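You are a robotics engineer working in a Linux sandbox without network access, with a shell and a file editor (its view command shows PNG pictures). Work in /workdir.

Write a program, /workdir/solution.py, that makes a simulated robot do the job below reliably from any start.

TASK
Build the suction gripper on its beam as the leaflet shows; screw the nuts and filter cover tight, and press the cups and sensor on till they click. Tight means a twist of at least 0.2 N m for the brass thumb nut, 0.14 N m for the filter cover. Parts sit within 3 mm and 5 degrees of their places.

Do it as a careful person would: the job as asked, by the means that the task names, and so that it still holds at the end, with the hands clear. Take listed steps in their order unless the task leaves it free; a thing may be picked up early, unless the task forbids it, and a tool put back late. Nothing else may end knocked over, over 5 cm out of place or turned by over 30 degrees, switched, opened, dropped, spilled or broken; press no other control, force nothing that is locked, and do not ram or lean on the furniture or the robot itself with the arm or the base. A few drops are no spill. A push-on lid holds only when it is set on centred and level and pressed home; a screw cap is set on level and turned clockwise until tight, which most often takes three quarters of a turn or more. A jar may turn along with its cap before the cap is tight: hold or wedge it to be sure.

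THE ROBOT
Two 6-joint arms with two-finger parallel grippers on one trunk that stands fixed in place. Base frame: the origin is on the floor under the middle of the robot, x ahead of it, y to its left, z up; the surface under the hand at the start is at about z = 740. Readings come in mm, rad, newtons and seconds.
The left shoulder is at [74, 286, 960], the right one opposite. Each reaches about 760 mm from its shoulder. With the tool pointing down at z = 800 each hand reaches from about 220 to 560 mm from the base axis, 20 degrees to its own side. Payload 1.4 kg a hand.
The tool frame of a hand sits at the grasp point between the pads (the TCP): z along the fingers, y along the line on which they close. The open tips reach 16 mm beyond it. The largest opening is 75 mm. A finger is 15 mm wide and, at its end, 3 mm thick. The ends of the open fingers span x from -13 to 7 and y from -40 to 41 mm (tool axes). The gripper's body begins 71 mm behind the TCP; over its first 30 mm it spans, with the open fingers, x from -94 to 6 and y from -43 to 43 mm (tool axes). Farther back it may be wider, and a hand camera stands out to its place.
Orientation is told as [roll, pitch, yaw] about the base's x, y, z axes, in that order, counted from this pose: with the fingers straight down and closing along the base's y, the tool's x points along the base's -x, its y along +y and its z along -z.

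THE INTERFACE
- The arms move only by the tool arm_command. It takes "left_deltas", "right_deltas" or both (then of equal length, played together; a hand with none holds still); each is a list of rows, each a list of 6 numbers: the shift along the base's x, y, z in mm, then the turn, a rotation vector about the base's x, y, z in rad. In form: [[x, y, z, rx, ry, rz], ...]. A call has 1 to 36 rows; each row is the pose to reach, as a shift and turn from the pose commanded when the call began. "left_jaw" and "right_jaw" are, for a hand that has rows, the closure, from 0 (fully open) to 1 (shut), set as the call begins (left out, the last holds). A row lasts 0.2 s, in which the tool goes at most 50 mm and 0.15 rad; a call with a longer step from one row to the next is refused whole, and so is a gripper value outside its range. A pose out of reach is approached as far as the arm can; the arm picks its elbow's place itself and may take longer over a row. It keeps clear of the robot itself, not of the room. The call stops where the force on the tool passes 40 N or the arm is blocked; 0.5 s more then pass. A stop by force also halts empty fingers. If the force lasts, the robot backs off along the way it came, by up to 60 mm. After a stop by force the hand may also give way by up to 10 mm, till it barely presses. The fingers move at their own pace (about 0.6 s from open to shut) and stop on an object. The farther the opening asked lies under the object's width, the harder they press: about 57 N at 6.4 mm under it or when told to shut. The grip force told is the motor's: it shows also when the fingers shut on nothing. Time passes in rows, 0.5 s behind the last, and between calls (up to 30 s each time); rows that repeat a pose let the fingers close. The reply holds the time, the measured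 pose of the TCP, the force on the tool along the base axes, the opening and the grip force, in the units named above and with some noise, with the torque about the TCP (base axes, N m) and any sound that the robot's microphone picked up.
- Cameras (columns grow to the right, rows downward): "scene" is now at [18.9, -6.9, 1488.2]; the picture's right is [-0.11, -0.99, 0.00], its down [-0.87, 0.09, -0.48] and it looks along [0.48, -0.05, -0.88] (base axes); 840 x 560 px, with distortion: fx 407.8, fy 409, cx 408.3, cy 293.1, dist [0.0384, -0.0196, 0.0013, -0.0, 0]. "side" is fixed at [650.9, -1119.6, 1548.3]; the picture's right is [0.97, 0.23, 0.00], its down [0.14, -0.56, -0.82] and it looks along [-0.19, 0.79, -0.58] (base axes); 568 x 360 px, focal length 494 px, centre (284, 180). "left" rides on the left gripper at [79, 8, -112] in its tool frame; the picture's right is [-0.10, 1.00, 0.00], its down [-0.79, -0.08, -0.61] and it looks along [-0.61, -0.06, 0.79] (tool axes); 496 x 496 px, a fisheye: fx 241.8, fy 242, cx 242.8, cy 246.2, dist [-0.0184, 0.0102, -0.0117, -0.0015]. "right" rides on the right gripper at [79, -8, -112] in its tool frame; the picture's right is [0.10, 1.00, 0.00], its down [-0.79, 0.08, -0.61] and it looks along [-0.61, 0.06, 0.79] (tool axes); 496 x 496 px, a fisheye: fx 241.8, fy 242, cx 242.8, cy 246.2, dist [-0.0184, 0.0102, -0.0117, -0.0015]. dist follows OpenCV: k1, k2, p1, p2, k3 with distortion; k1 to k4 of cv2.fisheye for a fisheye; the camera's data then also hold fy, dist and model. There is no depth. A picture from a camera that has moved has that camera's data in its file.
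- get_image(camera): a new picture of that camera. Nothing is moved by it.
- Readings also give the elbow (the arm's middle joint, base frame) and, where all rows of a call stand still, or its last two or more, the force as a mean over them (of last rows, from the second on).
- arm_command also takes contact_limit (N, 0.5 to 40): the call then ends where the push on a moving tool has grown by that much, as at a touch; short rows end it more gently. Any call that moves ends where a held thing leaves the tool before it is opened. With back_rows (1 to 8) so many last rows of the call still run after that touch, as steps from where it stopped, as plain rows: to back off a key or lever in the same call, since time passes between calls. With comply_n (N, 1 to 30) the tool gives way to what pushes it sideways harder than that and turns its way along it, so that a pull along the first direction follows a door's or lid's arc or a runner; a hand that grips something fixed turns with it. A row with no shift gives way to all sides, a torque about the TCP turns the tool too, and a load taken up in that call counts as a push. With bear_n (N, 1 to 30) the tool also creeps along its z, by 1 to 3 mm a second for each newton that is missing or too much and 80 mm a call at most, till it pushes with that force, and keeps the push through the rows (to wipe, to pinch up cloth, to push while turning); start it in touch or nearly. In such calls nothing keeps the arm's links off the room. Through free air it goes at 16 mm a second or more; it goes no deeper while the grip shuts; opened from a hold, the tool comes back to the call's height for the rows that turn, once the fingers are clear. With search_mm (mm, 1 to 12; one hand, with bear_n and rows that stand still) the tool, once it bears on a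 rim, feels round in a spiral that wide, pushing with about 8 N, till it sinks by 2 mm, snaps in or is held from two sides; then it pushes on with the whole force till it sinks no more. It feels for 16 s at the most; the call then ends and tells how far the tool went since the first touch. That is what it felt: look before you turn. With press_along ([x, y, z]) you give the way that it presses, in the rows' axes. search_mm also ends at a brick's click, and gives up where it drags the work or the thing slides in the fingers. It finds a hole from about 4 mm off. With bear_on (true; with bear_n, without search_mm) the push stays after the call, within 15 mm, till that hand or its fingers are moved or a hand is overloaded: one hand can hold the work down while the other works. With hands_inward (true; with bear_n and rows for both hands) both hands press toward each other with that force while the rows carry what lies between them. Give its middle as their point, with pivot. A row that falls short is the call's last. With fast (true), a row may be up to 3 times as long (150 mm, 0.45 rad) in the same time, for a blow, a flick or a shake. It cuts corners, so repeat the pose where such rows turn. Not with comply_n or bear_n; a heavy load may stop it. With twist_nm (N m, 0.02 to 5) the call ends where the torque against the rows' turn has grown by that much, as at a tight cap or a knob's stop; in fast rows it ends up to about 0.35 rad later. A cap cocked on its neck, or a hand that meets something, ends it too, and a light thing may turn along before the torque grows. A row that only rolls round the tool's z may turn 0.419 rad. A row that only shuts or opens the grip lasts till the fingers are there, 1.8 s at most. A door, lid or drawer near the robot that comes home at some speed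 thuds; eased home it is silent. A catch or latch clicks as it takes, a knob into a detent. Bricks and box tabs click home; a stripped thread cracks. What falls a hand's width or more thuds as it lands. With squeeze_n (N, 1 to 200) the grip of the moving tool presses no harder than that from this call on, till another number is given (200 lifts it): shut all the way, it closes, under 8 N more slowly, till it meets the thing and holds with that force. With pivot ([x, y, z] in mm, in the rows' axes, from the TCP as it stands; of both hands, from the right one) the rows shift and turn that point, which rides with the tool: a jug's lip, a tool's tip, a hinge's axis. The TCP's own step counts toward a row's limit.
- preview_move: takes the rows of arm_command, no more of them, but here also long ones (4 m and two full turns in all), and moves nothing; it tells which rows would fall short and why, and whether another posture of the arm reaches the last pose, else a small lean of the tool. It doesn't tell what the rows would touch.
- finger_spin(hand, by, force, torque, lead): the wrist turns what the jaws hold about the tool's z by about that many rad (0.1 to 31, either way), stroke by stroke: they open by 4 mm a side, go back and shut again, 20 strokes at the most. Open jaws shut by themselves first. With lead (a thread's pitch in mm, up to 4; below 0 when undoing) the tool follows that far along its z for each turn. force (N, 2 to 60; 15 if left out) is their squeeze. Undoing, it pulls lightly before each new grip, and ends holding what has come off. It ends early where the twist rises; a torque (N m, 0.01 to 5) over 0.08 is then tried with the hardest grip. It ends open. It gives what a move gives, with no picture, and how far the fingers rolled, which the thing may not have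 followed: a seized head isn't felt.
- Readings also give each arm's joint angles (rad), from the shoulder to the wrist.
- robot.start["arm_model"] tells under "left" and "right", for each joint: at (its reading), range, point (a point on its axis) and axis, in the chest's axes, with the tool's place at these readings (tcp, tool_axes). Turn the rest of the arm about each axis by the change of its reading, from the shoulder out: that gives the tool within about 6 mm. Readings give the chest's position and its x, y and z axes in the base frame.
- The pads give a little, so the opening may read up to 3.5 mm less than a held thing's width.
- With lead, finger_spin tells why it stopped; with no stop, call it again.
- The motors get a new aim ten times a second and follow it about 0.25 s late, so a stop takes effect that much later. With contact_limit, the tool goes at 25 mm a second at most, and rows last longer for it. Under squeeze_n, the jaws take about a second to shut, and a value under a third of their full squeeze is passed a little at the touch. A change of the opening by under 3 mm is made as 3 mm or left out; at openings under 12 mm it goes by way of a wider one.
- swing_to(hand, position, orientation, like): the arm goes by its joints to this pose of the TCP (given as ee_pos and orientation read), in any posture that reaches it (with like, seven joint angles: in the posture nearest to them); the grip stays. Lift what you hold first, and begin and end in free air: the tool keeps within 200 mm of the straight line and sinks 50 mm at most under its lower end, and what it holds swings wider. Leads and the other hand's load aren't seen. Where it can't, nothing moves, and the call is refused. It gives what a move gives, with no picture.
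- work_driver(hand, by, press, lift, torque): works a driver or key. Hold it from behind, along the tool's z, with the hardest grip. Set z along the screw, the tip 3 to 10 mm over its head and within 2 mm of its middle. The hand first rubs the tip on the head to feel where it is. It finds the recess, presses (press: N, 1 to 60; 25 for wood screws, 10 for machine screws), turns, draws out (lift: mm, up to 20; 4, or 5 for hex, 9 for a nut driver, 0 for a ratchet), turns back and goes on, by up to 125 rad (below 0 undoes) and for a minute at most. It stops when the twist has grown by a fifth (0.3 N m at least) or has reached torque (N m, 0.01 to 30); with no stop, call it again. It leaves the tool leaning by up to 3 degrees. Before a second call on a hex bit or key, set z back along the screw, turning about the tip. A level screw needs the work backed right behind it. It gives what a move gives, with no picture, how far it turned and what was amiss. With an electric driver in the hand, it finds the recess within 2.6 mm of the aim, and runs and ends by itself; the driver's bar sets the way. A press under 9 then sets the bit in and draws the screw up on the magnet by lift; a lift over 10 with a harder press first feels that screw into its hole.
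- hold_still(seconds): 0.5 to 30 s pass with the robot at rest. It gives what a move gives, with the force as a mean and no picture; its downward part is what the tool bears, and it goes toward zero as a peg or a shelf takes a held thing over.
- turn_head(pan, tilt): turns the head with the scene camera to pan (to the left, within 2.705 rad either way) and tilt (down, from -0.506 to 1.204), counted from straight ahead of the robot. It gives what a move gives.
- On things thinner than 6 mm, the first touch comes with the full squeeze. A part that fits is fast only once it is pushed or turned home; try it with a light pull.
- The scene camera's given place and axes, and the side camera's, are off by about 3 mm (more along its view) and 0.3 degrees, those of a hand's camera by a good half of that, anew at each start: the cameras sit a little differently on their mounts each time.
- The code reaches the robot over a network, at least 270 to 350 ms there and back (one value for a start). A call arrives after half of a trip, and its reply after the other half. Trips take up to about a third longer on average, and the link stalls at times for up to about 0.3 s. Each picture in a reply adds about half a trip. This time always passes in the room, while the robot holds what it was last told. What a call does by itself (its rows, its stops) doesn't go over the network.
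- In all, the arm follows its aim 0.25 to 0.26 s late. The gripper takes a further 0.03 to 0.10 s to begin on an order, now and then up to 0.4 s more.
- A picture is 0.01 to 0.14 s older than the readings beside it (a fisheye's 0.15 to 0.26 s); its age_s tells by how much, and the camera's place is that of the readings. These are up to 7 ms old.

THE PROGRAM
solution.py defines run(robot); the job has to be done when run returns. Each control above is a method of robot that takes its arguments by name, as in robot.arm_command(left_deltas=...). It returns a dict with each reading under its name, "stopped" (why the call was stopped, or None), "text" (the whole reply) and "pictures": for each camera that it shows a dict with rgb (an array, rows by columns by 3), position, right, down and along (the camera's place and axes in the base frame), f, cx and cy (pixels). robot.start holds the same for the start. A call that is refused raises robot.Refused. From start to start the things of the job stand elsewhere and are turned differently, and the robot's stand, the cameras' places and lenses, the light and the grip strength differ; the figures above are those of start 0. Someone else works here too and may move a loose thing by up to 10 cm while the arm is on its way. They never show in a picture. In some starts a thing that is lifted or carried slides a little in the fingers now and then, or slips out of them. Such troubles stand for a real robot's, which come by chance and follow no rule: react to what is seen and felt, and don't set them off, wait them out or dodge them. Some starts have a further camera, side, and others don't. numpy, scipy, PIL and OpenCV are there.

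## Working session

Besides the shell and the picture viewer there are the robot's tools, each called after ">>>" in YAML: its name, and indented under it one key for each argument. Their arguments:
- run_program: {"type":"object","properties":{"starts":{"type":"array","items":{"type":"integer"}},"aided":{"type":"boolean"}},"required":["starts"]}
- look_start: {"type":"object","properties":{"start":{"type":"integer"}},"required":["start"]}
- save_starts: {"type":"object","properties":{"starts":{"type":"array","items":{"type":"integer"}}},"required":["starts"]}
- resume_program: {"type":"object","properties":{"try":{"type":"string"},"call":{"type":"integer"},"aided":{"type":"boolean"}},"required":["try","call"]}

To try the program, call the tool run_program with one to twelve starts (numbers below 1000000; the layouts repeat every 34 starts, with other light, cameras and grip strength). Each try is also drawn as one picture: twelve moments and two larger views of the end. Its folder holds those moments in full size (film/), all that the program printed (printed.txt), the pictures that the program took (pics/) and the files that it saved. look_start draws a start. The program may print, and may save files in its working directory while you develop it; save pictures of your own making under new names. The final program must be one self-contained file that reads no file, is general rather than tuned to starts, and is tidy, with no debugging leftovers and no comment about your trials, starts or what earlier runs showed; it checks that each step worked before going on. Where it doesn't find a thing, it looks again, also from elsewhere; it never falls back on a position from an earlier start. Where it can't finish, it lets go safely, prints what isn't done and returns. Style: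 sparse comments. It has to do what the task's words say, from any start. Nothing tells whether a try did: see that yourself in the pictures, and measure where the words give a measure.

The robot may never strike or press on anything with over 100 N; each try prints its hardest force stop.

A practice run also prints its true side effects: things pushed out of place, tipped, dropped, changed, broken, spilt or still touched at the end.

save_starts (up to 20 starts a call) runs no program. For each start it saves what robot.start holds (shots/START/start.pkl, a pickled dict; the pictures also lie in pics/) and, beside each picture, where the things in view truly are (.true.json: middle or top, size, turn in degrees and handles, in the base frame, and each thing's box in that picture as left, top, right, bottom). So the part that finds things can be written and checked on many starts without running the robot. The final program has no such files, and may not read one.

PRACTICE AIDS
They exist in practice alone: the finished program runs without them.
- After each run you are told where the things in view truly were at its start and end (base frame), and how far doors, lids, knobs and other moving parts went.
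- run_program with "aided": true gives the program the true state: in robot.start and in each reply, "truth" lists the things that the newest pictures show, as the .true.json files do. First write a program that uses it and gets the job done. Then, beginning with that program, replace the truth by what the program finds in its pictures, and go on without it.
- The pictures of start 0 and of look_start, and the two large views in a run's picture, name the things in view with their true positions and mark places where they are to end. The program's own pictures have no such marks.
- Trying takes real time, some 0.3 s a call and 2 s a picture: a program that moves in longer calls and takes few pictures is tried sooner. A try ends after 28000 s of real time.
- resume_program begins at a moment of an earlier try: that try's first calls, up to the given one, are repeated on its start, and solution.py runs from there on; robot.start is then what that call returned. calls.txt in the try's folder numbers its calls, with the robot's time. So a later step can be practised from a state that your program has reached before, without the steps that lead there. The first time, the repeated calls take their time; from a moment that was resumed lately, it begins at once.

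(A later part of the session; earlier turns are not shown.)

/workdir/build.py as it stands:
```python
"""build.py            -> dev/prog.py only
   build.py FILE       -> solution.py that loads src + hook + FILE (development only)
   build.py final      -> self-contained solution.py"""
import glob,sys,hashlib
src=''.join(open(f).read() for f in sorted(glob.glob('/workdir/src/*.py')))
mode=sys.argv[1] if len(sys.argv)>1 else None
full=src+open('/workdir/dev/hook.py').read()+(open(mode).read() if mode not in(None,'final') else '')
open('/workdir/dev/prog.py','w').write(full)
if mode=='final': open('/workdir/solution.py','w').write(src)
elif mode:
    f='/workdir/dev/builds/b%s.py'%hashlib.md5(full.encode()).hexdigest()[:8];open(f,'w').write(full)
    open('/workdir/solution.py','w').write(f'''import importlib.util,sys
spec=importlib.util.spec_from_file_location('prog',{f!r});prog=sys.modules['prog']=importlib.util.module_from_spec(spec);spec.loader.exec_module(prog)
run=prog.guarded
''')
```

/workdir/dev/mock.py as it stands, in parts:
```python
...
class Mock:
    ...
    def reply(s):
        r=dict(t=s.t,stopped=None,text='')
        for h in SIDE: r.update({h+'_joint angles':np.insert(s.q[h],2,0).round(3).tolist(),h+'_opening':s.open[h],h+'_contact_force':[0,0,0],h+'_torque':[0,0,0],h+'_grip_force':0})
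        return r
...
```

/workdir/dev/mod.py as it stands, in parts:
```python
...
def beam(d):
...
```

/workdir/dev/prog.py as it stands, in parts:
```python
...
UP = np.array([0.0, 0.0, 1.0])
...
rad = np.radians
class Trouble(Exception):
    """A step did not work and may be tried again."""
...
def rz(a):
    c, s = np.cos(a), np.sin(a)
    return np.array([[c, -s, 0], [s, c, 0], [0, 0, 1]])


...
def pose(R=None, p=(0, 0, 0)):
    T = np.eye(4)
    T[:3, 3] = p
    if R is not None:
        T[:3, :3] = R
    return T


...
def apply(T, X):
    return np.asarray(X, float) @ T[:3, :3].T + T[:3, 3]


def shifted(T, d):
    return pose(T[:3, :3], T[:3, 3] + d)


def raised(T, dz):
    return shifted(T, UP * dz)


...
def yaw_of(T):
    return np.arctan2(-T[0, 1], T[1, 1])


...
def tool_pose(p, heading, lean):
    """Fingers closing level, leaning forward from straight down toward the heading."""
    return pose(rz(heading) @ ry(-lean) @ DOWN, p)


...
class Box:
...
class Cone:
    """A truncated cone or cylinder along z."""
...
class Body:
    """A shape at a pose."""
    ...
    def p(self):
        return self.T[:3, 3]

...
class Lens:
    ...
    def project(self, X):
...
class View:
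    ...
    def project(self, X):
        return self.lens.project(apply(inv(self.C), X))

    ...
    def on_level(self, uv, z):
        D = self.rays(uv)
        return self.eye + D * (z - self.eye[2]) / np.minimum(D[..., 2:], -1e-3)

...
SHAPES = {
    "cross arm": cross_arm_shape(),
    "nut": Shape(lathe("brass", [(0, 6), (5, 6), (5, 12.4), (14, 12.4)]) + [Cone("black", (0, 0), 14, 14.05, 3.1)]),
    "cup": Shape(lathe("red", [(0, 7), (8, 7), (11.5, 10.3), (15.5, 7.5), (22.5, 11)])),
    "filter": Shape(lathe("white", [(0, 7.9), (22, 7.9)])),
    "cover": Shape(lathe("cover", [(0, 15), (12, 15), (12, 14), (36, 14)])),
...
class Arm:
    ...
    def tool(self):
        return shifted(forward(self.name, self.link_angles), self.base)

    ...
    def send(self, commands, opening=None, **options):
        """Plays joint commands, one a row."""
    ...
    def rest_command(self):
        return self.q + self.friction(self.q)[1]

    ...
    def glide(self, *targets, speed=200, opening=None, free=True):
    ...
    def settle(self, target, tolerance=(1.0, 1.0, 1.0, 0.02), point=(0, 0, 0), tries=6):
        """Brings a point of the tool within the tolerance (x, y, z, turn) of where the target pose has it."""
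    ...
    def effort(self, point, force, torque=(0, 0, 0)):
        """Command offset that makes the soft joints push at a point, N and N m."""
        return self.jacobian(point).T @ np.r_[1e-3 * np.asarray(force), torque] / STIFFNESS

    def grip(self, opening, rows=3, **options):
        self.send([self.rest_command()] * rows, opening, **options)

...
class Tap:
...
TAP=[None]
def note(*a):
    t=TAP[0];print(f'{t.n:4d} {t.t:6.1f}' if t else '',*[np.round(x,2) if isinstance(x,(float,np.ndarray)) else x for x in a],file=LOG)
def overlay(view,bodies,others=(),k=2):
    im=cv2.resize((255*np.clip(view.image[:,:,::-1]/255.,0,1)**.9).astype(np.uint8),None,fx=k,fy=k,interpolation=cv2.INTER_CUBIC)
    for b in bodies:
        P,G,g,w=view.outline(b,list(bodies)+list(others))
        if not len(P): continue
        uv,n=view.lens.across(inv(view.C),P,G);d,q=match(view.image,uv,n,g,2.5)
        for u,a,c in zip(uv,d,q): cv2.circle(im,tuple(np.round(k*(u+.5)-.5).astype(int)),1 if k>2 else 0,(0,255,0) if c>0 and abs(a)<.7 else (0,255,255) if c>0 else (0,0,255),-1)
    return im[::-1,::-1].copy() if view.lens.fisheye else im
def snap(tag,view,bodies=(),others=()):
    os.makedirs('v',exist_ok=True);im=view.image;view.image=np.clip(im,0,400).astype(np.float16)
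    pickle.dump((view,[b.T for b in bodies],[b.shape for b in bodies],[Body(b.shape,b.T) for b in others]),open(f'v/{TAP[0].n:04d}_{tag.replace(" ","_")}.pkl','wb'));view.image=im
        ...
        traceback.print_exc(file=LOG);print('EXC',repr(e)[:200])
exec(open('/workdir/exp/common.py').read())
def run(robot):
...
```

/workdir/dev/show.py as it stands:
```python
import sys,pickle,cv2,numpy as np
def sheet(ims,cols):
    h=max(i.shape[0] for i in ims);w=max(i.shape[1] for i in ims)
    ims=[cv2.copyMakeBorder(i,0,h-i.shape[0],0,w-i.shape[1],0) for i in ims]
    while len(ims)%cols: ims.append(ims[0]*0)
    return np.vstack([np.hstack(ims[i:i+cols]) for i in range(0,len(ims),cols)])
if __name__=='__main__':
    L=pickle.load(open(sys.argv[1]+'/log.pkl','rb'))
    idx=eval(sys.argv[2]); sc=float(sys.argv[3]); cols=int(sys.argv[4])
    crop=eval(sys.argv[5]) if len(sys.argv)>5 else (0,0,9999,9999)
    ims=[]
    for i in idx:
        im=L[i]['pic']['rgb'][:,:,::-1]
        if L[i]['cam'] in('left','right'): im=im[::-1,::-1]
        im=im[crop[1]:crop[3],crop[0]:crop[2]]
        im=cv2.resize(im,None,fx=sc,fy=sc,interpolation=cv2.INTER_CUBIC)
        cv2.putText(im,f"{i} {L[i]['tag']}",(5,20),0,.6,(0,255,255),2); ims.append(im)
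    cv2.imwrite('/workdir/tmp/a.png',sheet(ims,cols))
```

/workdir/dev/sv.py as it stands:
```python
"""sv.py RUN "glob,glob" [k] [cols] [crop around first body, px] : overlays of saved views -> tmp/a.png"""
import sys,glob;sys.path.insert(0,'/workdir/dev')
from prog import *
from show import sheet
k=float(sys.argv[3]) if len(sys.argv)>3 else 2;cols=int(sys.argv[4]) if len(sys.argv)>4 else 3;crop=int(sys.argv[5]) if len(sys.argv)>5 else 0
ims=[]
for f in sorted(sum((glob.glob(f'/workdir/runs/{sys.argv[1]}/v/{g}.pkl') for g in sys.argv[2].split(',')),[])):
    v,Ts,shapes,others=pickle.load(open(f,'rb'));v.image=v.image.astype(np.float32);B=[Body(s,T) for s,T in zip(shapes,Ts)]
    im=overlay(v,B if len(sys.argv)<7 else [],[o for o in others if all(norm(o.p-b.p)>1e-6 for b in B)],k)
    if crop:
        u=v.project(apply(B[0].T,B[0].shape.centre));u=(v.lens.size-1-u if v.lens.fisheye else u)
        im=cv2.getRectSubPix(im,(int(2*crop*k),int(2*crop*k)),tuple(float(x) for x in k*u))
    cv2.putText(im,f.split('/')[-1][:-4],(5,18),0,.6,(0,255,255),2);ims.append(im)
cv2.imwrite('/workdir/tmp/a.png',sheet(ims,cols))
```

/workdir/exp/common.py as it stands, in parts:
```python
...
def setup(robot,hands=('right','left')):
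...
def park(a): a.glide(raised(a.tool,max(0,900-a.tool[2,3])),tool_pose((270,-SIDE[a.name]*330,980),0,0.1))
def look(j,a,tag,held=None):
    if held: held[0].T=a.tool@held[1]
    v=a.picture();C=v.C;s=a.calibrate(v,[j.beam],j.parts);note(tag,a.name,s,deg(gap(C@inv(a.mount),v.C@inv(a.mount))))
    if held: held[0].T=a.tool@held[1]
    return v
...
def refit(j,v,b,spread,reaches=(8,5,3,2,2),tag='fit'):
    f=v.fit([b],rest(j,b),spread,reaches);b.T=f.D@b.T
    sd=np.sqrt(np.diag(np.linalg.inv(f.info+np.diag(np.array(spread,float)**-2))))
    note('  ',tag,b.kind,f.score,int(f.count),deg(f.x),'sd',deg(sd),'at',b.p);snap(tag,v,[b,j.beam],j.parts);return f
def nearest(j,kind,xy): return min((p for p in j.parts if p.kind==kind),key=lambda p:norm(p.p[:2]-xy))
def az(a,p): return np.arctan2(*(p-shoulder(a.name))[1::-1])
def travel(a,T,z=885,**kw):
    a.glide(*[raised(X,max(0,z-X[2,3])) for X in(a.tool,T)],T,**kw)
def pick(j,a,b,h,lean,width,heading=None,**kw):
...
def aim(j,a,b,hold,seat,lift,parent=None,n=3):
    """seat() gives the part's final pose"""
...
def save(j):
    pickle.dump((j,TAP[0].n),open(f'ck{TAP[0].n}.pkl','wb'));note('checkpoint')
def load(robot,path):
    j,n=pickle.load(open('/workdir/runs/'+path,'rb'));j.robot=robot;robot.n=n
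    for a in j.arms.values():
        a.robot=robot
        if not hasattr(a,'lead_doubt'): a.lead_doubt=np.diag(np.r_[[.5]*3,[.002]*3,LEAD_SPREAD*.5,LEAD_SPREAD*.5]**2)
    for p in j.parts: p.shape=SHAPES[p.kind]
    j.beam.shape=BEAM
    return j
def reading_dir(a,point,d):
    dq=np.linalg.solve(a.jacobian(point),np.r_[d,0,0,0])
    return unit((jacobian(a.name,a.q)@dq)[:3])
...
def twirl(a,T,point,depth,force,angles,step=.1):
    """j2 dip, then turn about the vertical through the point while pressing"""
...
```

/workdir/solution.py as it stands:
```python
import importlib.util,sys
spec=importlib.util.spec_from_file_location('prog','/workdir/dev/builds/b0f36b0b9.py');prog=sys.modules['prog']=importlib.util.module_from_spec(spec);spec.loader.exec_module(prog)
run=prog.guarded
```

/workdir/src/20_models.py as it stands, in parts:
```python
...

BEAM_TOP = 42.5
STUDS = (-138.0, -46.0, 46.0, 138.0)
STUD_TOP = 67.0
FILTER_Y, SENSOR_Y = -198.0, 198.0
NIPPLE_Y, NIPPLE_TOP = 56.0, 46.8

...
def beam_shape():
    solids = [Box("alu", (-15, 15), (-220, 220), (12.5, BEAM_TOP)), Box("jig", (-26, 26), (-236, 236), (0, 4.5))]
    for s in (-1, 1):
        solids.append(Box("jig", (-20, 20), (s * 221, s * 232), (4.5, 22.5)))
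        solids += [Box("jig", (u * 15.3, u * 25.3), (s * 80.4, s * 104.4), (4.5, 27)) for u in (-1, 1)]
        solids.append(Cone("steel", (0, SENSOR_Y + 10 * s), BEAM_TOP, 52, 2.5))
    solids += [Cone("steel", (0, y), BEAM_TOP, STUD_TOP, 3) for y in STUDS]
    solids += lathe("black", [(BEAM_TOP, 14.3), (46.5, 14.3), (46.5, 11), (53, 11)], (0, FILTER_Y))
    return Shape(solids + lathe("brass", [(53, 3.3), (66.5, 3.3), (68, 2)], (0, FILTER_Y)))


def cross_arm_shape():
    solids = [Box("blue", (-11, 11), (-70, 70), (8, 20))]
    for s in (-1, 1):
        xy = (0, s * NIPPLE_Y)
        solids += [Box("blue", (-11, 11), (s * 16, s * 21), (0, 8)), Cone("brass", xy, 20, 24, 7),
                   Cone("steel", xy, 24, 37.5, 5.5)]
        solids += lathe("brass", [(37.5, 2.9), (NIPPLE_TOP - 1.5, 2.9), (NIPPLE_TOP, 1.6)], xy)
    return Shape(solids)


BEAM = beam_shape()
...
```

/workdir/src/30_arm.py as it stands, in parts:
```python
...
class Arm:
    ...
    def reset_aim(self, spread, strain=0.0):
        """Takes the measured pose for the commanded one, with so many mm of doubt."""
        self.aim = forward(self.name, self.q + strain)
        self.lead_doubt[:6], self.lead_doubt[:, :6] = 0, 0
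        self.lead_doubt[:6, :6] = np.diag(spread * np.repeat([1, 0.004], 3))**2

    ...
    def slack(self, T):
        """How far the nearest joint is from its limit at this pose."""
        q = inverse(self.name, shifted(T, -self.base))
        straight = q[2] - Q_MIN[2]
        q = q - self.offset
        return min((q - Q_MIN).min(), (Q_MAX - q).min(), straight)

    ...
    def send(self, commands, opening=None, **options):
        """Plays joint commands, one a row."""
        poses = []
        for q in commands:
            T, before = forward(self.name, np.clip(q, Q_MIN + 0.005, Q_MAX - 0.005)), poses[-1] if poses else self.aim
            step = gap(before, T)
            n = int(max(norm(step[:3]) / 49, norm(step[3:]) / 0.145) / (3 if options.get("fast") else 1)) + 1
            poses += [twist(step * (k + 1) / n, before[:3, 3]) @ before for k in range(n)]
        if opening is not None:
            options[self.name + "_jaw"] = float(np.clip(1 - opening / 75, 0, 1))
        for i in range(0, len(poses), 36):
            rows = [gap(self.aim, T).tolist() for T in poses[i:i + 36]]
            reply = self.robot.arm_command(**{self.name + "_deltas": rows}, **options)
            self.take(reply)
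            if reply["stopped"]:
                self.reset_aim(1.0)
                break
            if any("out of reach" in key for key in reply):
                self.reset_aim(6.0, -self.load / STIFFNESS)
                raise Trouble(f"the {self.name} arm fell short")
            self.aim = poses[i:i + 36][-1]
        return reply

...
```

```bash
cd /workdir && cat runs/024_start0/log.txt | cut -c1-200 | sed 's/  */ /g' | tail -62
```

```text
 192 446.0 turned -119.06 grip pt [ 0.26 -0.58 16.23] F [-2.4 0.4 0.6] [-0.01, 0.07, -0.02] 24.1 23.3
 193 451.3 back [ 1.61 -0.97 15.66] 38.2
 194 458.1 turned -118.44 grip pt [ 0.74 -1.49 16.32] F [-1.7 0.1 0.4] [0.09, -0.1, 0.02] 24.8 17.1
 195 463.6 back [ 2.41 -2.13 15.9 ] 37.7
 196 471.1 turned -118.31 grip pt [ 0.77 -0.26 16.43] F [-1. 0.5 1.4] [-0.05, -0.06, 0.06] 24.5 16.1
 197 476.3 back [ 2.53 -1.79 15.28] 38.4
 198 484.3 turned -118.82 grip pt [ 0.48 -1.65 16.15] F [-1.8 0.5 0.6] [0.0, -0.08, 0.03] 23.8 17.0
 199 489.8 back [ 1.95 -1.55 14.77] 37.7
 200 498.1 turned -118.46 grip pt [ 0.14 -1.97 15.73] F [-1.3 1.3 1.1] [0.0, 0.03, -0.03] 24.5 17.3
 201 503.6 back [ 1.81 -1.49 14.95] 38.4
 202 511.0 turned -118.33 grip pt [ 0.35 -0.64 16.37] F [-2. 0.5 1.3] [0.02, 0.03, 0.07] 24.8 16.6
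 203 516.3 back [ 3.15 -1.73 15.01] 37.7
 204 523.8 turned -119.22 grip pt [ 0.4 -1.52 14.88] F [-0.6 0.3 1.2] [-0.03, -0.03, 0.03] 24.1 16.7
 205 529.2 back [ 2.02 -1.99 13.86] 38.1
 206 533.9 ! stopped=stopped in row 13 (left hand): the torque grew by the amount asked; the commanded pose is now the measured one stopped in row 13 (left hand)=the torque grew by the amount aske
 206 533.9 turned -38.25 grip pt [ 2.54 0.19 14.64] F [-0.7 1.1 1.1] [0.01, -0.05, -0.06] 24.1 17.4
 208 535.4 open left 0.73 [ 0.39 0.75 -0.08 0. -0.06 0.18]
 208 535.4 nut nut 0.51 106 [-0.04 -0.09 0.04 0. -0. -0. ] sd [0.29 0.18 0.43 0.11 0.11 0.01] at [492.98 118.39 794.54]
 208 535.4 nut height [-0.04 -0.09 0.04]
 209 538.0 checkpoint
 211 541.7 3 turned 0.0 F [ 3.21 -1.89 -1.63] [0.15, 0.05, 0.15] about nut 0.15 24.0
 212 543.4 6 turned -2.03 F [ 4.57 -2.96 -0.48] [0.14, 0.11, 0.3] about nut 0.3 24.0
 213 545.0 9 turned -4.89 F [ 3.29 -1.65 -3.34] [0.02, 0.02, 0.37] about nut 0.37 24.0
 214 546.7 12 turned -7.48 F [ 4.65 -2.05 -0.49] [0.03, 0.02, 0.44] about nut 0.44 24.0
 215 548.3 15 turned -10.53 F [ 5.3 -2.67 0.45] [0.13, 0.06, 0.41] about nut 0.41 24.0
 216 550.0 18 turned -14.24 F [ 5.37 -2.74 -0.16] [0.12, 0.02, 0.39] about nut 0.39 23.6
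 217 551.6 21 turned -16.77 F [ 5.14 -2.95 -0.15] [0.0, 0.06, 0.33] about nut 0.33 23.5
 218 553.3 24 turned -19.07 F [ 0.01 -0.82 -2.14] [-0.04, -0.01, 0.46] about nut 0.46 23.3
 219 554.9 30 turned -24.36 F [-0.89 -0.55 -2.54] [0.06, 0.01, 0.61] about nut 0.61 23.3
 220 556.6 36 turned -29.52 F [-1.36 -0.24 -1.4 ] [0.06, -0.05, 0.68] about nut 0.68 23.5
 221 558.4 45 turned -37.68 F [-5.07 1.06 -0.16] [-0.06, -0.13, 0.85] about nut 0.86 23.5
```

```bash
cd /workdir && python3 - <<'E'
s=open('src/20_models.py').read()
s=s.replace("BEAM_TOP = 42.5","BEAM_TOP = 44.0").replace("STUD_TOP = 67.0","STUD_TOP = 68.5")
s=s.replace("(12.5, BEAM_TOP)), Box(\"jig\", (-26, 26), (-236, 236), (0, 4.5))","(14, BEAM_TOP)), Box(\"jig\", (-26, 26), (-236, 236), (0, 6))")
s=s.replace("(4.5, 22.5)","(6, 24)").replace("(4.5, 27)","(6, 28.5)").replace("BEAM_TOP, 52, 2.5","BEAM_TOP, 53.5, 2.5")
s=s.replace("(46.5, 14.3), (46.5, 11), (53, 11)","(48, 14.3), (48, 11), (54.5, 11)").replace("(53, 3.3), (66.5, 3.3), (68, 2)","(54.5, 3.3), (68, 3.3), (69.5, 2)")
s=s.replace("(-70, 70), (8, 20))","(-70, 70), (9, 21))").replace("(s * 16, s * 21), (0, 8)), Cone(\"brass\", xy, 20, 24, 7)","(s * 16, s * 21), (0, 9)), Cone(\"brass\", xy, 21, 25, 7)").replace('xy, 24, 37.5, 5.5','xy, 25, 38, 5.5').replace("(37.5, 2.9), (NIP","(38, 2.9), (NIP").replace("56.0, 46.8","56.0, 47.0")
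open('src/20_models.py','w').write(s)
s=open('exp/common.py').read()
s=s.replace("        a.robot=robot\n","        a.robot=robot\n        if int(path[:3])<=24: a.errors[14]+=1.5\n")
s=s.replace("    j.beam.shape=BEAM\n","    j.beam.shape=BEAM\n    for p in j.parts:\n        if p.p[2]>770 and int(path[:3])<=24: p.T=raised(p.T,1.5)\n")
s+='''
def probe(j,a,b,hold,T0,seat,top,offs=((0,0),(-2,0),(2,0),(-4,0),(4,0),(-1,1.7),(-1,-1.7)),F=3,angles=(.3,0,.35,.15),drop=3):
    R=rz(yaw_of(T0))
    def st(tag): note(tag,((a.tool@hold)[:3,3]-seat()[:3,3])@R,'tilt',np.degrees((a.tool@hold)[:2,2]),'F',a.force@R,a.opening)
    for k,off in enumerate(offs):
        T=shifted(T0,R@[off[0]+.4,off[1],top+1.7])
        if k: a.glide(raised(T,1),speed=60)
        a.settle(T,(.3,.3,.8,.02),hold[:3,3],tries=5);st('hover')
        twirl(a,shifted(T0,R@[off[0],off[1],top]),(a.tool@hold)[:3,3],2,F,list(angles));st(' twirl')
        if (a.tool@hold)[2,3]-seat()[2,3]<top-drop: return st
        a.glide(raised(a.tool,5),speed=30,free=False)
    raise Trouble('not in')
def press(a,p,forces,st,**kw):
    c=a.rest_command()
    for F in forces:
        r=a.send([c+a.effort(p,[0,0,-F])]*4,**kw);st(f'press {F}')
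        if r['stopped']: break
'''
open('exp/common.py','w').write(s)
E
cat > exp/e12.py <<'E'
exec(open('/workdir/exp/common.py').read())
def run(robot):
    robot=TAP[0]=Tap(robot);j=load(robot,'024_start0/ck209.pkl')
    a=j.arms['left'];a.glide(raised(a.tool,60),speed=80)
    parent=nearest(j,'cross arm',(493,116))
    for xy,h,sq,side in(((402,167),14,25,1),((359,77),12,200,-1)):
        b=nearest(j,'cup',xy)
        hold=pick(j,a,b,h,rad(20),22,squeeze_n=sq)
        s=side*np.sign(parent.T[0,1])
        seat=lambda:pose(None,apply(parent.T,[0,s*NIPPLE_Y,38]))
        hold,goal=aim(j,a,b,hold,seat,9,parent,n=2)
        st=probe(j,a,b,hold,goal(0),seat,9,drop=2)
        v=look(j,a,'in',(b,hold));snap('in',v,[b,parent],j.parts)
        press(a,(a.tool@hold)[:3,3],(5,8,11,14,17,20,24,28),st)
        v=look(j,a,'pressed',(b,hold));snap('pressed',v,[b,parent],j.parts)
        a.grip(0);st('relaxed');a.grip(40);b.T=seat()
        v=look(j,a,'open');refit(j,v,b,[1,1,3,.02,.02,1e-4],(5,3,2,2),'cup');note('cup height',b.p-seat()[:3,3])
        a.glide(raised(a.tool,50),speed=80,free=False)
    park(a);save(j)
E
python3 build.py exp/e12.py
```

```text
(no output)
```

>>> resume_program:
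  try: "runs/024_start0"
  call: 209
  aided: true

```text
start 0: the program ran to its end; ended at 702 s after 86 calls; force stops 0; side effects: gr cup6 is still touched; picture: runs/025_start0/film.png
truly, at the start (base frame, mm): blue cross arm middle [405.0, -115.0, 763.0], turned 9.0 degrees; blue cross arm middle [310.0, 76.0, 763.0], turned -177.0 degrees; blue cross arm middle [464.0, 390.0, 763.0], turned -78.0 degrees; blue cross arm middle [340.0, 307.0, 763.0], turned 0.0 degrees; white filter element middle [619.0, -170.0, 751.0], turned -147.0 degrees; brass thumb nut middle [623.0, 378.0, 747.0], turned 13.0 degrees; red suction cup middle [541.0, -432.0, 751.0], turned -36.0 degrees; red suction cup middle [660.0, -262.0, 751.0], turned 101.0 degrees; brass thumb nut middle [556.0, 32.0, 747.0], turned 22.0 degrees; red suction cup middle [293.0, -297.0, 751.0], turned 53.0 degrees; red suction cup middle [359.0, 77.0, 751.0], turned 28.0 degrees; brass thumb nut middle [296.0, 233.0, 747.0], turned 169.0 degrees; red suction cup middle [572.0, -247.0, 751.0], turned 80.0 degrees; red suction cup middle [246.0, -141.0, 751.0], turned -121.0 degrees; brass thumb nut middle [644.0, 333.0, 747.0], turned 169.0 degrees; red suction cup middle [402.0, 167.0, 751.0], turned 134.0 degrees
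truly, at the end (base frame, mm): blue cross arm middle [493.0, -161.0, 798.0], turned -89.0 degrees; blue cross arm middle [310.0, 76.0, 763.0], turned -177.0 degrees; blue cross arm middle [464.0, 390.0, 763.0], turned -78.0 degrees; blue cross arm middle [493.0, 115.0, 798.0], turned -88.0 degrees; white filter element middle [619.0, -170.0, 751.0], turned -147.0 degrees; brass thumb nut middle [623.0, 378.0, 747.0], turned 13.0 degrees; red suction cup middle [541.0, -432.0, 751.0], turned -36.0 degrees; red suction cup middle [660.0, -262.0, 751.0], turned 101.0 degrees; brass thumb nut middle [556.0, 32.0, 747.0], turned 22.0 degrees; red suction cup middle [293.0, -297.0, 751.0], turned 53.0 degrees; red suction cup middle [359.0, 77.0, 751.0], turned 28.0 degrees; brass thumb nut middle [493.0, 116.0, 803.0], turned 144.0 degrees; red suction cup middle [572.0, -247.0, 751.0], turned 80.0 degrees; red suction cup middle [246.0, -141.0, 751.0], turned -121.0 degrees; brass thumb nut middle [644.0, 333.0, 747.0], turned 169.0 degrees; red suction cup middle [545.0, 115.0, 838.0], turned 132.0 degrees
EXC Trouble('not in')
```

```bash
cd /workdir && cat runs/025_start0/log.txt | cut -c1-170 | sed 's/  */ /g' | tail -100
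```

```text
 212 544.1 over left 0.64 [ 0.91 0.88 0.76 -0.05 -0.18 0.23]
 212 544.1 over cup 0.6 121 [-0.22 0.98 0.83 -0.01 -0.01 0. ] sd [0.96 0.51 1.21 0.28 0.28 0.01] at [401.78 167.98 740.83]
 214 547.0 near left 0.6 [-0.95 0.9 -0.45 0.08 0.16 0.06]
 214 547.0 near cup 0.51 148 [0.05 0.45 0.18 0. 0.02 0. ] sd [0.92 0.51 0.94 0.28 0.28 0.01] at [401.82 168.44 741.01]
 221 558.4 at grasp [-0.54 -0.28 -0.76 -0.52 0.52 1.78]
 222 561.3 closed 14.5 21.4 [-0.69 -0.7 -0.75 -0.7 0.59 2.31]
 224 563.7 lifted left 0.59 [ 0.27 -1.38 0.66 -0.2 -0.1 -0.24]
 224 563.7 held cup 0.23 51 [-0.72 0.35 -0.91 -0.09 -0.17 0. ] sd [1.42 1.33 1.34 1.67 1.55 0.01] at [399.55 166.02 777.93]
 224 563.7 opening 14.5
 226 567.8 aim left 0.69 [-0.18 1.07 -0.34 0.07 0.08 0.21]
 226 567.8 parent cross arm 0.25 243 [ 0.12 -0.03 0.02 -0.01 -0.01 -1.09] sd [0.37 0.22 0.28 0.17 0.17 0.24] at [493.76 119.69 774.68]
 226 567.8 held cup 0.17 55 [ 0. 0.07 -0.05 -0.04 -0.01 0. ] sd [0.81 0.9 0.73 1.13 1.09 0.01] at [549. 123.88 831.89]
 226 567.8 off [-1.14 4.92 19.8 ]
 234 579.1 aim left 0.68 [-0.25 -0.34 -0.26 -0.06 0.05 0.08]
 234 579.1 parent cross arm 0.24 222 [-0.01 -0.01 -0.01 -0. 0.01 1.04] sd [0.41 0.27 0.29 0.17 0.17 0.35] at [493.75 119.68 774.67]
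 234 579.1 held cup 0.17 57 [-0.02 0.03 -0.07 0. 0.03 -0. ] sd [0.78 0.88 0.72 1.13 1.1 0.01] at [550.78 116.88 822.58]
 234 579.1 off [ 0.64 -3.1 10.49]
 245 596.3 hover [ 0.45 -0.14 10.75] tilt [0.18 0.25] F [-2.17 1.55 -0.2 ] 14.5
 246 600.6 twirl [-1.09 1.94 8.43] tilt [0.34 0.2 ] F [ 4.8 -0.9 3.2] 14.5
 253 613.0 hover [-1.31 -0.95 9.77] tilt [0.14 0.42] F [ 0.06 0.13 -0.3 ] 14.5
 254 617.2 twirl [-4.62 0.24 8.83] tilt [0.47 0.56] F [ 5.49 -0.44 3. ] 14.5
 261 629.4 hover [ 2.07 -1.26 11.55] tilt [0.45 0.45] F [-0.8 -0.72 -0.3 ] 14.5
 262 633.7 twirl [ 1.11 -0.35 9.53] tilt [0.28 0.84] F [ 4.63 -1.28 3.3 ] 14.5
 269 646.0 hover [-3.37 -0.68 10.38] tilt [0.04 0.33] F [-0.93 0.51 -0.4 ] 14.5
 270 650.3 twirl [-3.19 -0.16 9.5 ] tilt [-0.29 0.94] F [6.48 0.04 3.7 ] 14.5
 277 662.5 hover [ 4.97 -1.32 11.22] tilt [-0.24 0.21] F [ 0.92 -0.19 0.6 ] 14.5
 278 666.7 twirl [ 3.61 -0.16 9.88] tilt [0.1 0.32] F [ 4.7 -0.62 0.1 ] 14.5
 285 679.5 hover [-0.2 2.89 11.32] tilt [-0.14 0.1 ] F [1.11 1.05 1. ] 14.5
 286 683.8 twirl [-2.23 4.76 9.96] tilt [0.11 0.15] F [ 6.84 -1.22 2.1 ] 14.5
 293 696.0 hover [-0.55 -2.68 11.85] tilt [0.18 0.94] F [-1.71 0.01 -0.7 ] 14.5
 294 700.2 twirl [-1.66 0.34 11.59] tilt [0.38 0.55] F [ 3.82 -0.83 1.5 ] 14.5
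Traceback (most recent call last):
 File "/workdir/dev/builds/bb1acbdbe.py", line 911, in guarded
 try: run(robot)
 ~~~^^^^^^^
 File "/workdir/dev/builds/bb1acbdbe.py", line 925, in run
 st=probe(j,a,b,hold,goal(0),seat,9,drop=2)
 File "<string>", line 137, in probe
prog.Trouble: not in
```

```bash
cd /workdir && python3 dev/sv.py 025_start0 "0214*,0224*,0226_held*,0234_held*" 4 4 60 raw && cp tmp/a.png tmp/b.png && python3 dev/sv.py 025_start0 "0214*,0224*,0226_held*,0234_held*" 4 4 60 && python3 -c "
import cv2,numpy as np
cv2.imwrite('/workdir/tmp/a.png',np.vstack([cv2.imread('/workdir/tmp/b.png'),cv2.imread('/workdir/tmp/a.png')]))"; grep -n "^2[12][0-9] \|^ *2[12][0-9] " runs/025_start0/calls.txt | head -20 | cut -c1-200
```

```text
210:210 540.7 s arm_command
211:211 544.1 s arm_command
212:212 544.5 s get_image
213:213 547.0 s arm_command
214:214 547.3 s get_image
215:215 549.6 s arm_command
216:216 551.0 s arm_command
217:217 552.6 s arm_command
218:218 554.1 s arm_command
219:219 555.5 s arm_command
220:220 557.0 s arm_command
221:221 558.4 s arm_command
222:222 561.3 s arm_command
223:223 563.7 s arm_command
224:224 564.1 s get_image
225:225 567.8 s arm_command
226:226 568.1 s get_image
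227:227 570.4 s arm_command
228:228 571.9 s arm_command
229:229 573.3 s arm_command
```

View /workdir/tmp/a.png

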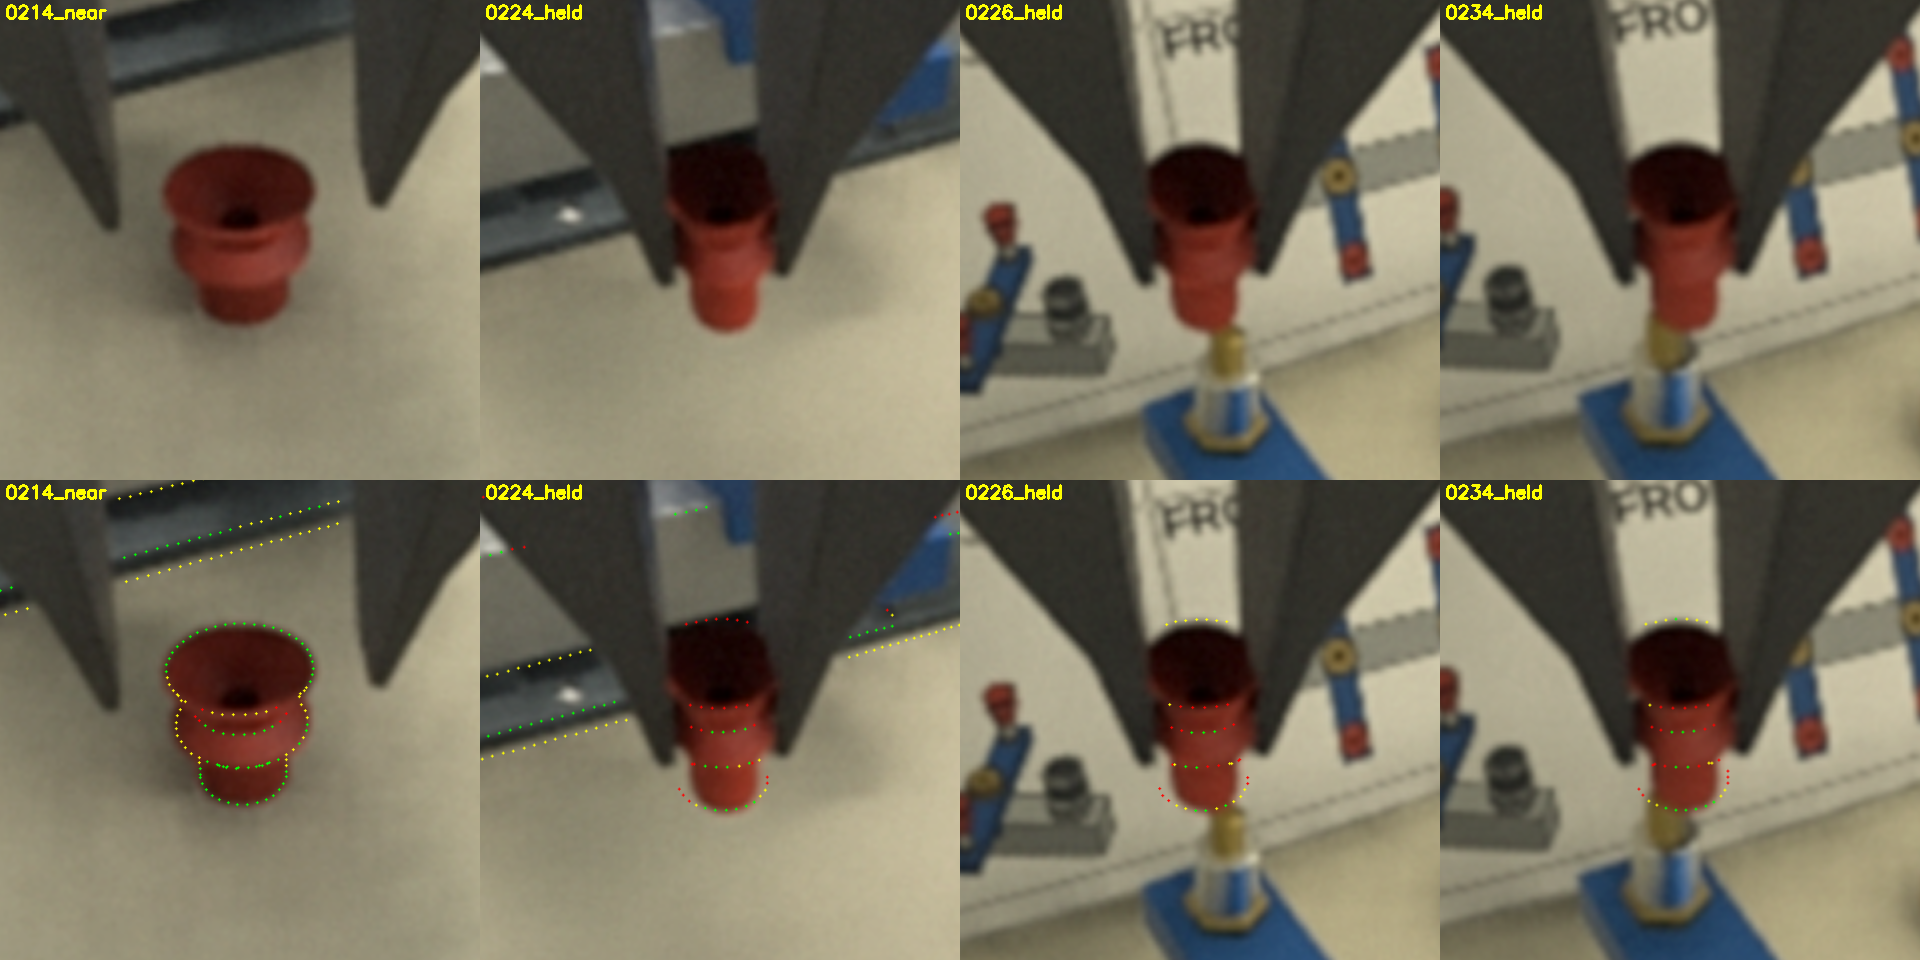

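```bash
cd /workdir && python3 - <<'E'
s=open('src/30_arm.py').read()
s=s.replace('''            if reply["stopped"]:
                self.reset_aim(1.0)
                break
''','''            if reply["stopped"]:
                self.reset_aim(4.0)
                break
''')
open('src/30_arm.py','w').write(s)
E
cat > exp/e13.py <<'E'
exec(open('/workdir/exp/common.py').read())
def run(robot):
    robot=TAP[0]=Tap(robot);j=setup(robot);save(j)
    sv=View(robot.start['pictures']['scene'])
    def add(kind,uv,z):
        b=Body(SHAPES[kind],pose(None,np.r_[sv.on_level(np.array(uv,float),z)[:2],740]));b.kind=kind;j.parts.append(b);return b
    cover=add('cover',(568,303),765);sensor=add('sensor',(600,326),755)
    spot=lambda y:Body(BEAM,j.beam.T@pose(None,(0,y,50)))
    jobs=[('right',cover,'cover',45),('right',sensor,'sensor',30),('right',nearest(j,'filter',(0,0)),'filter',30),('right',nearest(j,'cross arm',(405,-115)),'arm',50),('right',spot(-198),'seat',25),
          ('left',spot(198),'pins',15),('left',nearest(j,'cup',(402,167)),'cup',25),('left',nearest(j,'cross arm',(340,307)),'arm2',50),('left',nearest(j,'nut',(296,233)),'nut',20)]
    last=None
    for h,b,tag,up in jobs:
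        a=j.arms[h]
        if last and last is not a: park(last)
        last=a;n=0
        for dh,ln,back in((0,15,0),(70,25,0),(-70,25,0),(35,45,0),(-35,45,0),(110,20,0),(-110,20,0),(0,-10,0),(0,38,0),(0,50,0)):
            T=tool_pose(b.p+UP*(up+20),az(a,b.p)+rad(dh),rad(ln))
            cam=apply(T,[95,0,-122])
            if a.slack(T)<.08 or a.slack(raised(T,50))<.05 or (cam[0]<195 and cam[2]<910) or cam[2]<825: continue
            try: travel(a,T,z=T[2,3]+40,opening=75)
            except Trouble as e: note(e);continue
            v=look(j,a,tag);snap(f'{tag}_{n}',v,[b if b.shape is not BEAM else j.beam],[j.beam]+j.parts);n+=1
            if n==6: break
    park(a)
E
python3 build.py exp/e13.py && python3 dev/mock.py 0 | tail -5
```

```text
  97  267.2 arm2 left 0.96 [-0.14  0.1  -0.21  0.07  0.01  0.02]
  99  271.8 arm2 left 0.97 [-0.7   0.09 -0.23  0.07  0.16 -0.09]
 101  276.2 nut left 0.99 [ 0.66 -0.33  0.35 -0.04 -0.14 -0.01]
 103  283.6 nut left 0.97 [-0.46  0.38 -0.35  0.03  0.15  0.11]
 105  288.8 nut left 0.95 [-0.76  0.49 -0.24  0.14  0.16  0.  ]
```

>>> run_program:
  starts: [0]
  aided: true

```text
start 0: the program ran to its end; ended at 330 s after 110 calls; force stops 0; side effects: none; picture: runs/026_start0/film.png
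truly, at the start (base frame, mm): blue cross arm middle [405.0, -115.0, 763.0], turned 9.0 degrees; blue cross arm middle [310.0, 76.0, 763.0], turned -177.0 degrees; blue cross arm middle [464.0, 390.0, 763.0], turned -78.0 degrees; blue cross arm middle [340.0, 307.0, 763.0], turned 0.0 degrees; white filter element middle [619.0, -170.0, 751.0], turned -147.0 degrees; brass thumb nut middle [623.0, 378.0, 747.0], turned 13.0 degrees; red suction cup middle [541.0, -432.0, 751.0], turned -36.0 degrees; red suction cup middle [660.0, -262.0, 751.0], turned 101.0 degrees; brass thumb nut middle [556.0, 32.0, 747.0], turned 22.0 degrees; red suction cup middle [293.0, -297.0, 751.0], turned 53.0 degrees; red suction cup middle [359.0, 77.0, 751.0], turned 28.0 degrees; brass thumb nut middle [296.0, 233.0, 747.0], turned 169.0 degrees; red suction cup middle [572.0, -247.0, 751.0], turned 80.0 degrees; red suction cup middle [246.0, -141.0, 751.0], turned -121.0 degrees; brass thumb nut middle [644.0, 333.0, 747.0], turned 169.0 degrees; red suction cup middle [402.0, 167.0, 751.0], turned 134.0 degrees
truly, at the end (base frame, mm): blue cross arm middle [405.0, -115.0, 763.0], turned 9.0 degrees; blue cross arm middle [310.0, 76.0, 763.0], turned -177.0 degrees; blue cross arm middle [464.0, 390.0, 763.0], turned -78.0 degrees; blue cross arm middle [340.0, 307.0, 763.0], turned 0.0 degrees; white filter element middle [619.0, -170.0, 751.0], turned -147.0 degrees; brass thumb nut middle [623.0, 378.0, 747.0], turned 13.0 degrees; red suction cup middle [541.0, -432.0, 751.0], turned -36.0 degrees; red suction cup middle [660.0, -262.0, 751.0], turned 101.0 degrees; brass thumb nut middle [556.0, 32.0, 747.0], turned 22.0 degrees; red suction cup middle [293.0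, -297.0, 751.0], turned 53.0 degrees; red suction cup middle [359.0, 77.0, 751.0], turned 28.0 degrees; brass thumb nut middle [296.0, 233.0, 747.0], turned 169.0 degrees; red suction cup middle [572.0, -247.0, 751.0], turned 80.0 degrees; red suction cup middle [246.0, -141.0, 751.0], turned -121.0 degrees; brass thumb nut middle [644.0, 333.0, 747.0], turned 169.0 degrees; red suction cup middle [402.0, 167.0, 751.0], turned 134.0 degrees
```

```bash
cd /workdir && cat runs/026_start0/log.txt | cut -c1-90 | sed 's/  */ /g' | paste - - | tail -40; python3 dev/sv.py 026_start0 "*cover*,*sensor*" 3.2 6 50 raw
```

```text
 3 6.5 cal right 0.84 [-3.65 3.66 5. 1.05 2. -5.73]	 5 11.2 cal right 0.76 [ 0.6 -3.3 -2.54 0.2 -0.04 0.44]
 7 16.8 cal right 0.8 [ 0.54 1.92 0.14 0.35 -0.22 0.07]	 9 21.4 cal right 0.78 [-1.44 0.23 -0.74 -0.09 0.11 0.44]
 12 28.9 cal left 0.84 [ 2.89 1.06 7.74 1.97 -1.01 0.08]	 14 33.4 cal left 0.78 [-3.88 -0.28 -1.69 0.08 -0.29 -0.37]
 16 39.0 cal left 0.76 [-1.7 -0.01 -0.12 -0.12 -0.14 0.17]	 18 43.8 cal left 0.77 [ 0.31 1.1 -0.72 0.26 -0.1 -0.09]
 19 48.6 checkpoint	 21 51.7 cover right 0.7 [ 0.8 -0.63 0.14 0.15 -0.01 -0.12]
 23 57.1 cover right 0.72 [-0.33 0.28 0.21 0.14 -0.05 -0.01]	 25 65.2 cover right 0.0 [ 0. 0. 0. 0. -0. 0.]
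 27 69.6 cover right 0.0 [ 0. 0. 0. -0. -0. 0.]	 29 76.6 cover right 0.84 [ 2.04 -0.14 0.76 0.13 -0.36 -0.2 ]
 31 81.2 cover right 0.7 [ 0.08 0.05 0.51 -0. -0.12 0.02]	 33 85.0 sensor right 0.7 [ 0.29 0.69 0.36 0.14 -0.1 0.1 ]
 35 90.4 sensor right 0.74 [-0.4 0.28 -0.12 0.03 0.06 0.03]	 37 98.4 sensor right 0.0 [ 0. 0. 0. 0. -0. 0.]
 39 102.8 sensor right 0.0 [ 0. 0. 0. -0. 0. 0.]	 41 109.8 sensor right 0.73 [ 1.18 0.25 0.76 0.11 -0.26 -0.03]
 43 115.2 filter right 0.0 [ 0. 0. 0. -0. 0. -0.]	 45 119.6 arm right 0.71 [-1.18 -1.48 0.32 -0.3 0.2 -0.07]
 47 125.0 arm right 0.75 [ 0.59 -0.04 -0.67 -0.01 -0.16 0.04]	 49 133.1 arm right 0.65 [-0.91 -0.46 0.29 -0.15 0.15 0.09]
 51 139.9 arm right 0.55 [ 1.49 0.09 0.63 -0.02 -0.25 -0.1 ]	 53 145.3 arm right 0.59 [ 0.08 -0.49 0.67 0.11 -0.11 -0.08]
 55 151.1 arm right 0.75 [-0.16 0.2 -0.33 0.08 0.04 -0.07]	 57 157.6 seat right 0.78 [-0.05 -0.08 -0.41 -0. 0.01 -0.06]
 59 163.0 seat right 0.7 [-0.11 -0.8 -0.86 -0.12 -0.01 0.03]	 61 171.0 seat right 0.74 [ 0.2 1.53 -0.77 0.15 -0.03 0.17]
 63 177.8 seat right 0.7 [-0. -0.53 -0.1 -0.02 0.02 -0.09]	 65 183.2 seat right 0.63 [-0.8 1.17 -0.84 0.09 0.2 0.19]
 67 189.1 seat right 0.74 [ 1.8 0.73 -0.25 0.15 -0.4 -0.16]	 70 199.4 pins left 0.75 [-2.23 -0.2 -1.51 0.02 0.25 -0.11]
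 72 205.0 pins left 0.58 [-0.78 -0.47 -0.59 -0.07 0.05 -0.03]	 74 213.1 pins left 0.55 [ 0.33 1.17 -0.45 0.18 -0.27 0.13]
 76 220.1 pins left 0.0 [ 0. 0. 0. 0. -0. 0.]	 78 225.5 pins left 0.54 [-0.19 0.71 -0.3 -0.04 0.12 -0.01]
 80 234.0 pins left 0.62 [ 1.62 -0.26 0.63 -0.05 -0.48 -0.03]	 82 241.0 cup left 0.6 [-0.47 -0.9 0.66 -0.16 -0.06 -0.24]
 84 246.4 cup left 0.5 [-0.46 0.71 0.63 0.01 -0.05 0.07]	 86 254.4 cup left 0.73 [-0.21 1.56 -0.16 0.17 0.06 0.17]
 89 264.9 cup left 0.63 [-0.08 -0.22 -0.17 -0.1 0.01 0.06]	 91 271.9 cup left 0.67 [ 0.42 0.19 -0.17 -0.14 0.02 0.42]
 93 276.1 arm2 left 0.73 [ 1.32 -0.38 1.07 -0.18 -0.25 -0.03]	 95 281.6 arm2 left 0.0 [ 0. 0. 0. -0. -0. -0.]
 97 289.6 arm2 left 0.74 [ 0.22 0.2 0.16 -0.04 -0.01 0.05]	 99 296.4 arm2 left 0.54 [ 1.61 -0.8 1.5 -0.18 -0.38 -0.08]
 101 301.8 arm2 left 0.59 [ 1.41 0.49 1.42 -0.08 -0.27 0. ]	 103 307.0 arm2 left 0.84 [-0.43 -0.12 0.15 -0.01 0.08 -0.14]
 105 312.0 nut left 0.54 [ 0.82 -0.16 0.6 -0.04 -0.22 0.04]	 107 320.0 nut left 0.62 [ 0.41 0.43 0.17 0.04 -0.06 0.09]
 109 325.8 nut left 0.78 [-0.5 -0.16 0.01 -0.04 0.06 -0.2 ]	
```

View /workdir/tmp/a.png

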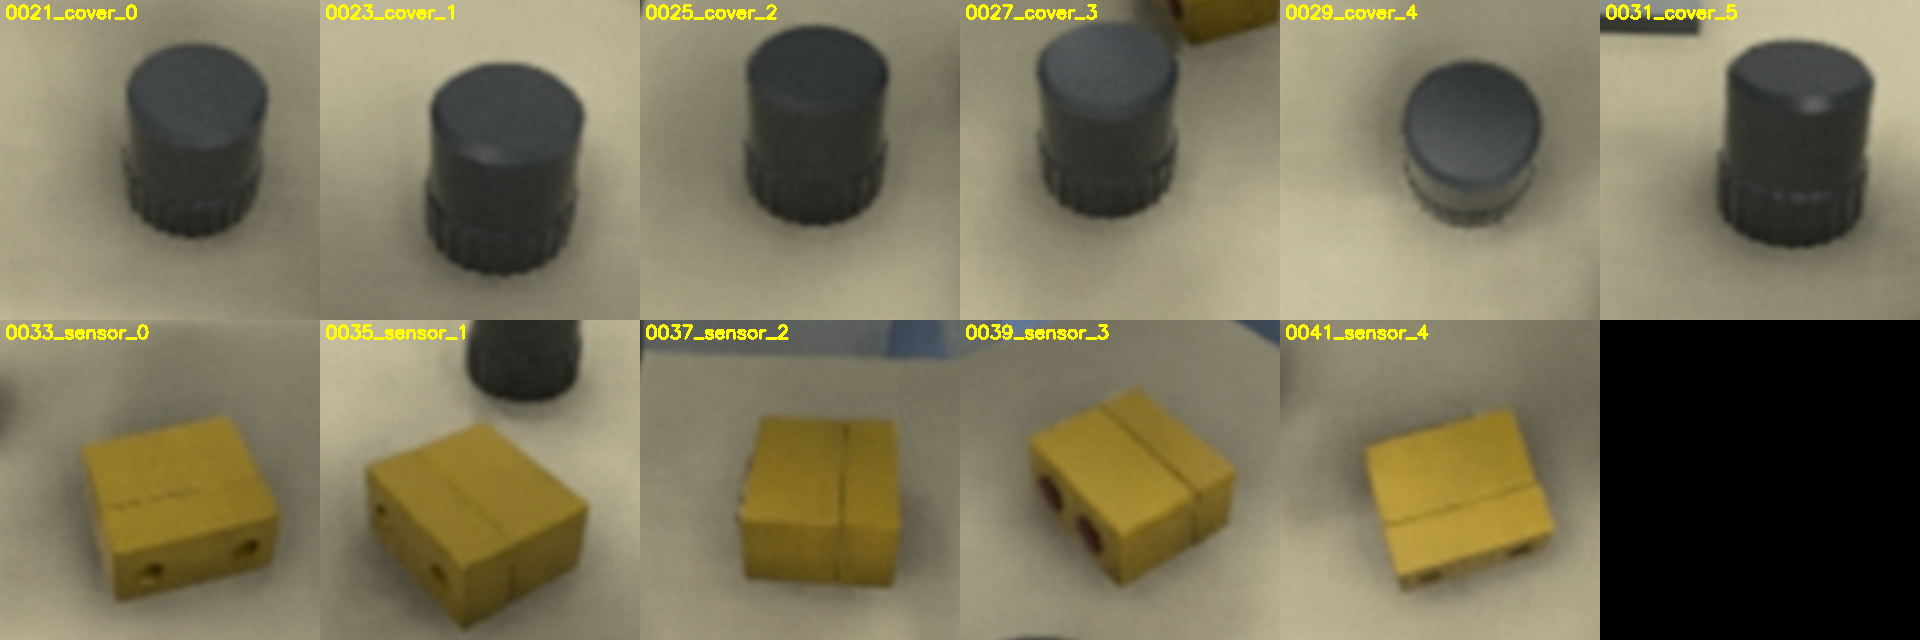

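```bash
cd /workdir && cat > tmp/z.py <<'E'
import sys,glob;sys.path.insert(0,'/workdir/dev')
from prog import *
from show import sheet
ims=[]
def crop(f,pt,k,r):
    v,Ts,shapes,others=pickle.load(open(glob.glob('/workdir/runs/026_start0/v/'+f+'*')[0],'rb'));v.image=v.image.astype(np.float32)
    im=overlay(v,[],[],k);u=v.lens.size-1-v.project(apply(Ts[0],pt))
    return cv2.getRectSubPix(im,(r,r),tuple(float(x) for x in k*u))
for f in('0057','0059','0061','0067'): ims.append(crop(f,[0,-198,40],4,480))
for f in('0070','0072','0074','0080'): ims.append(crop(f,[0,198,35],4,480))
for f in('0045','0047','0049','0053'): ims.append(crop(f,[0,0,22],2.2,480))
cv2.imwrite('/workdir/tmp/a.png',sheet(ims,4))
E
python3 tmp/z.py
```

```text
(no output)
```

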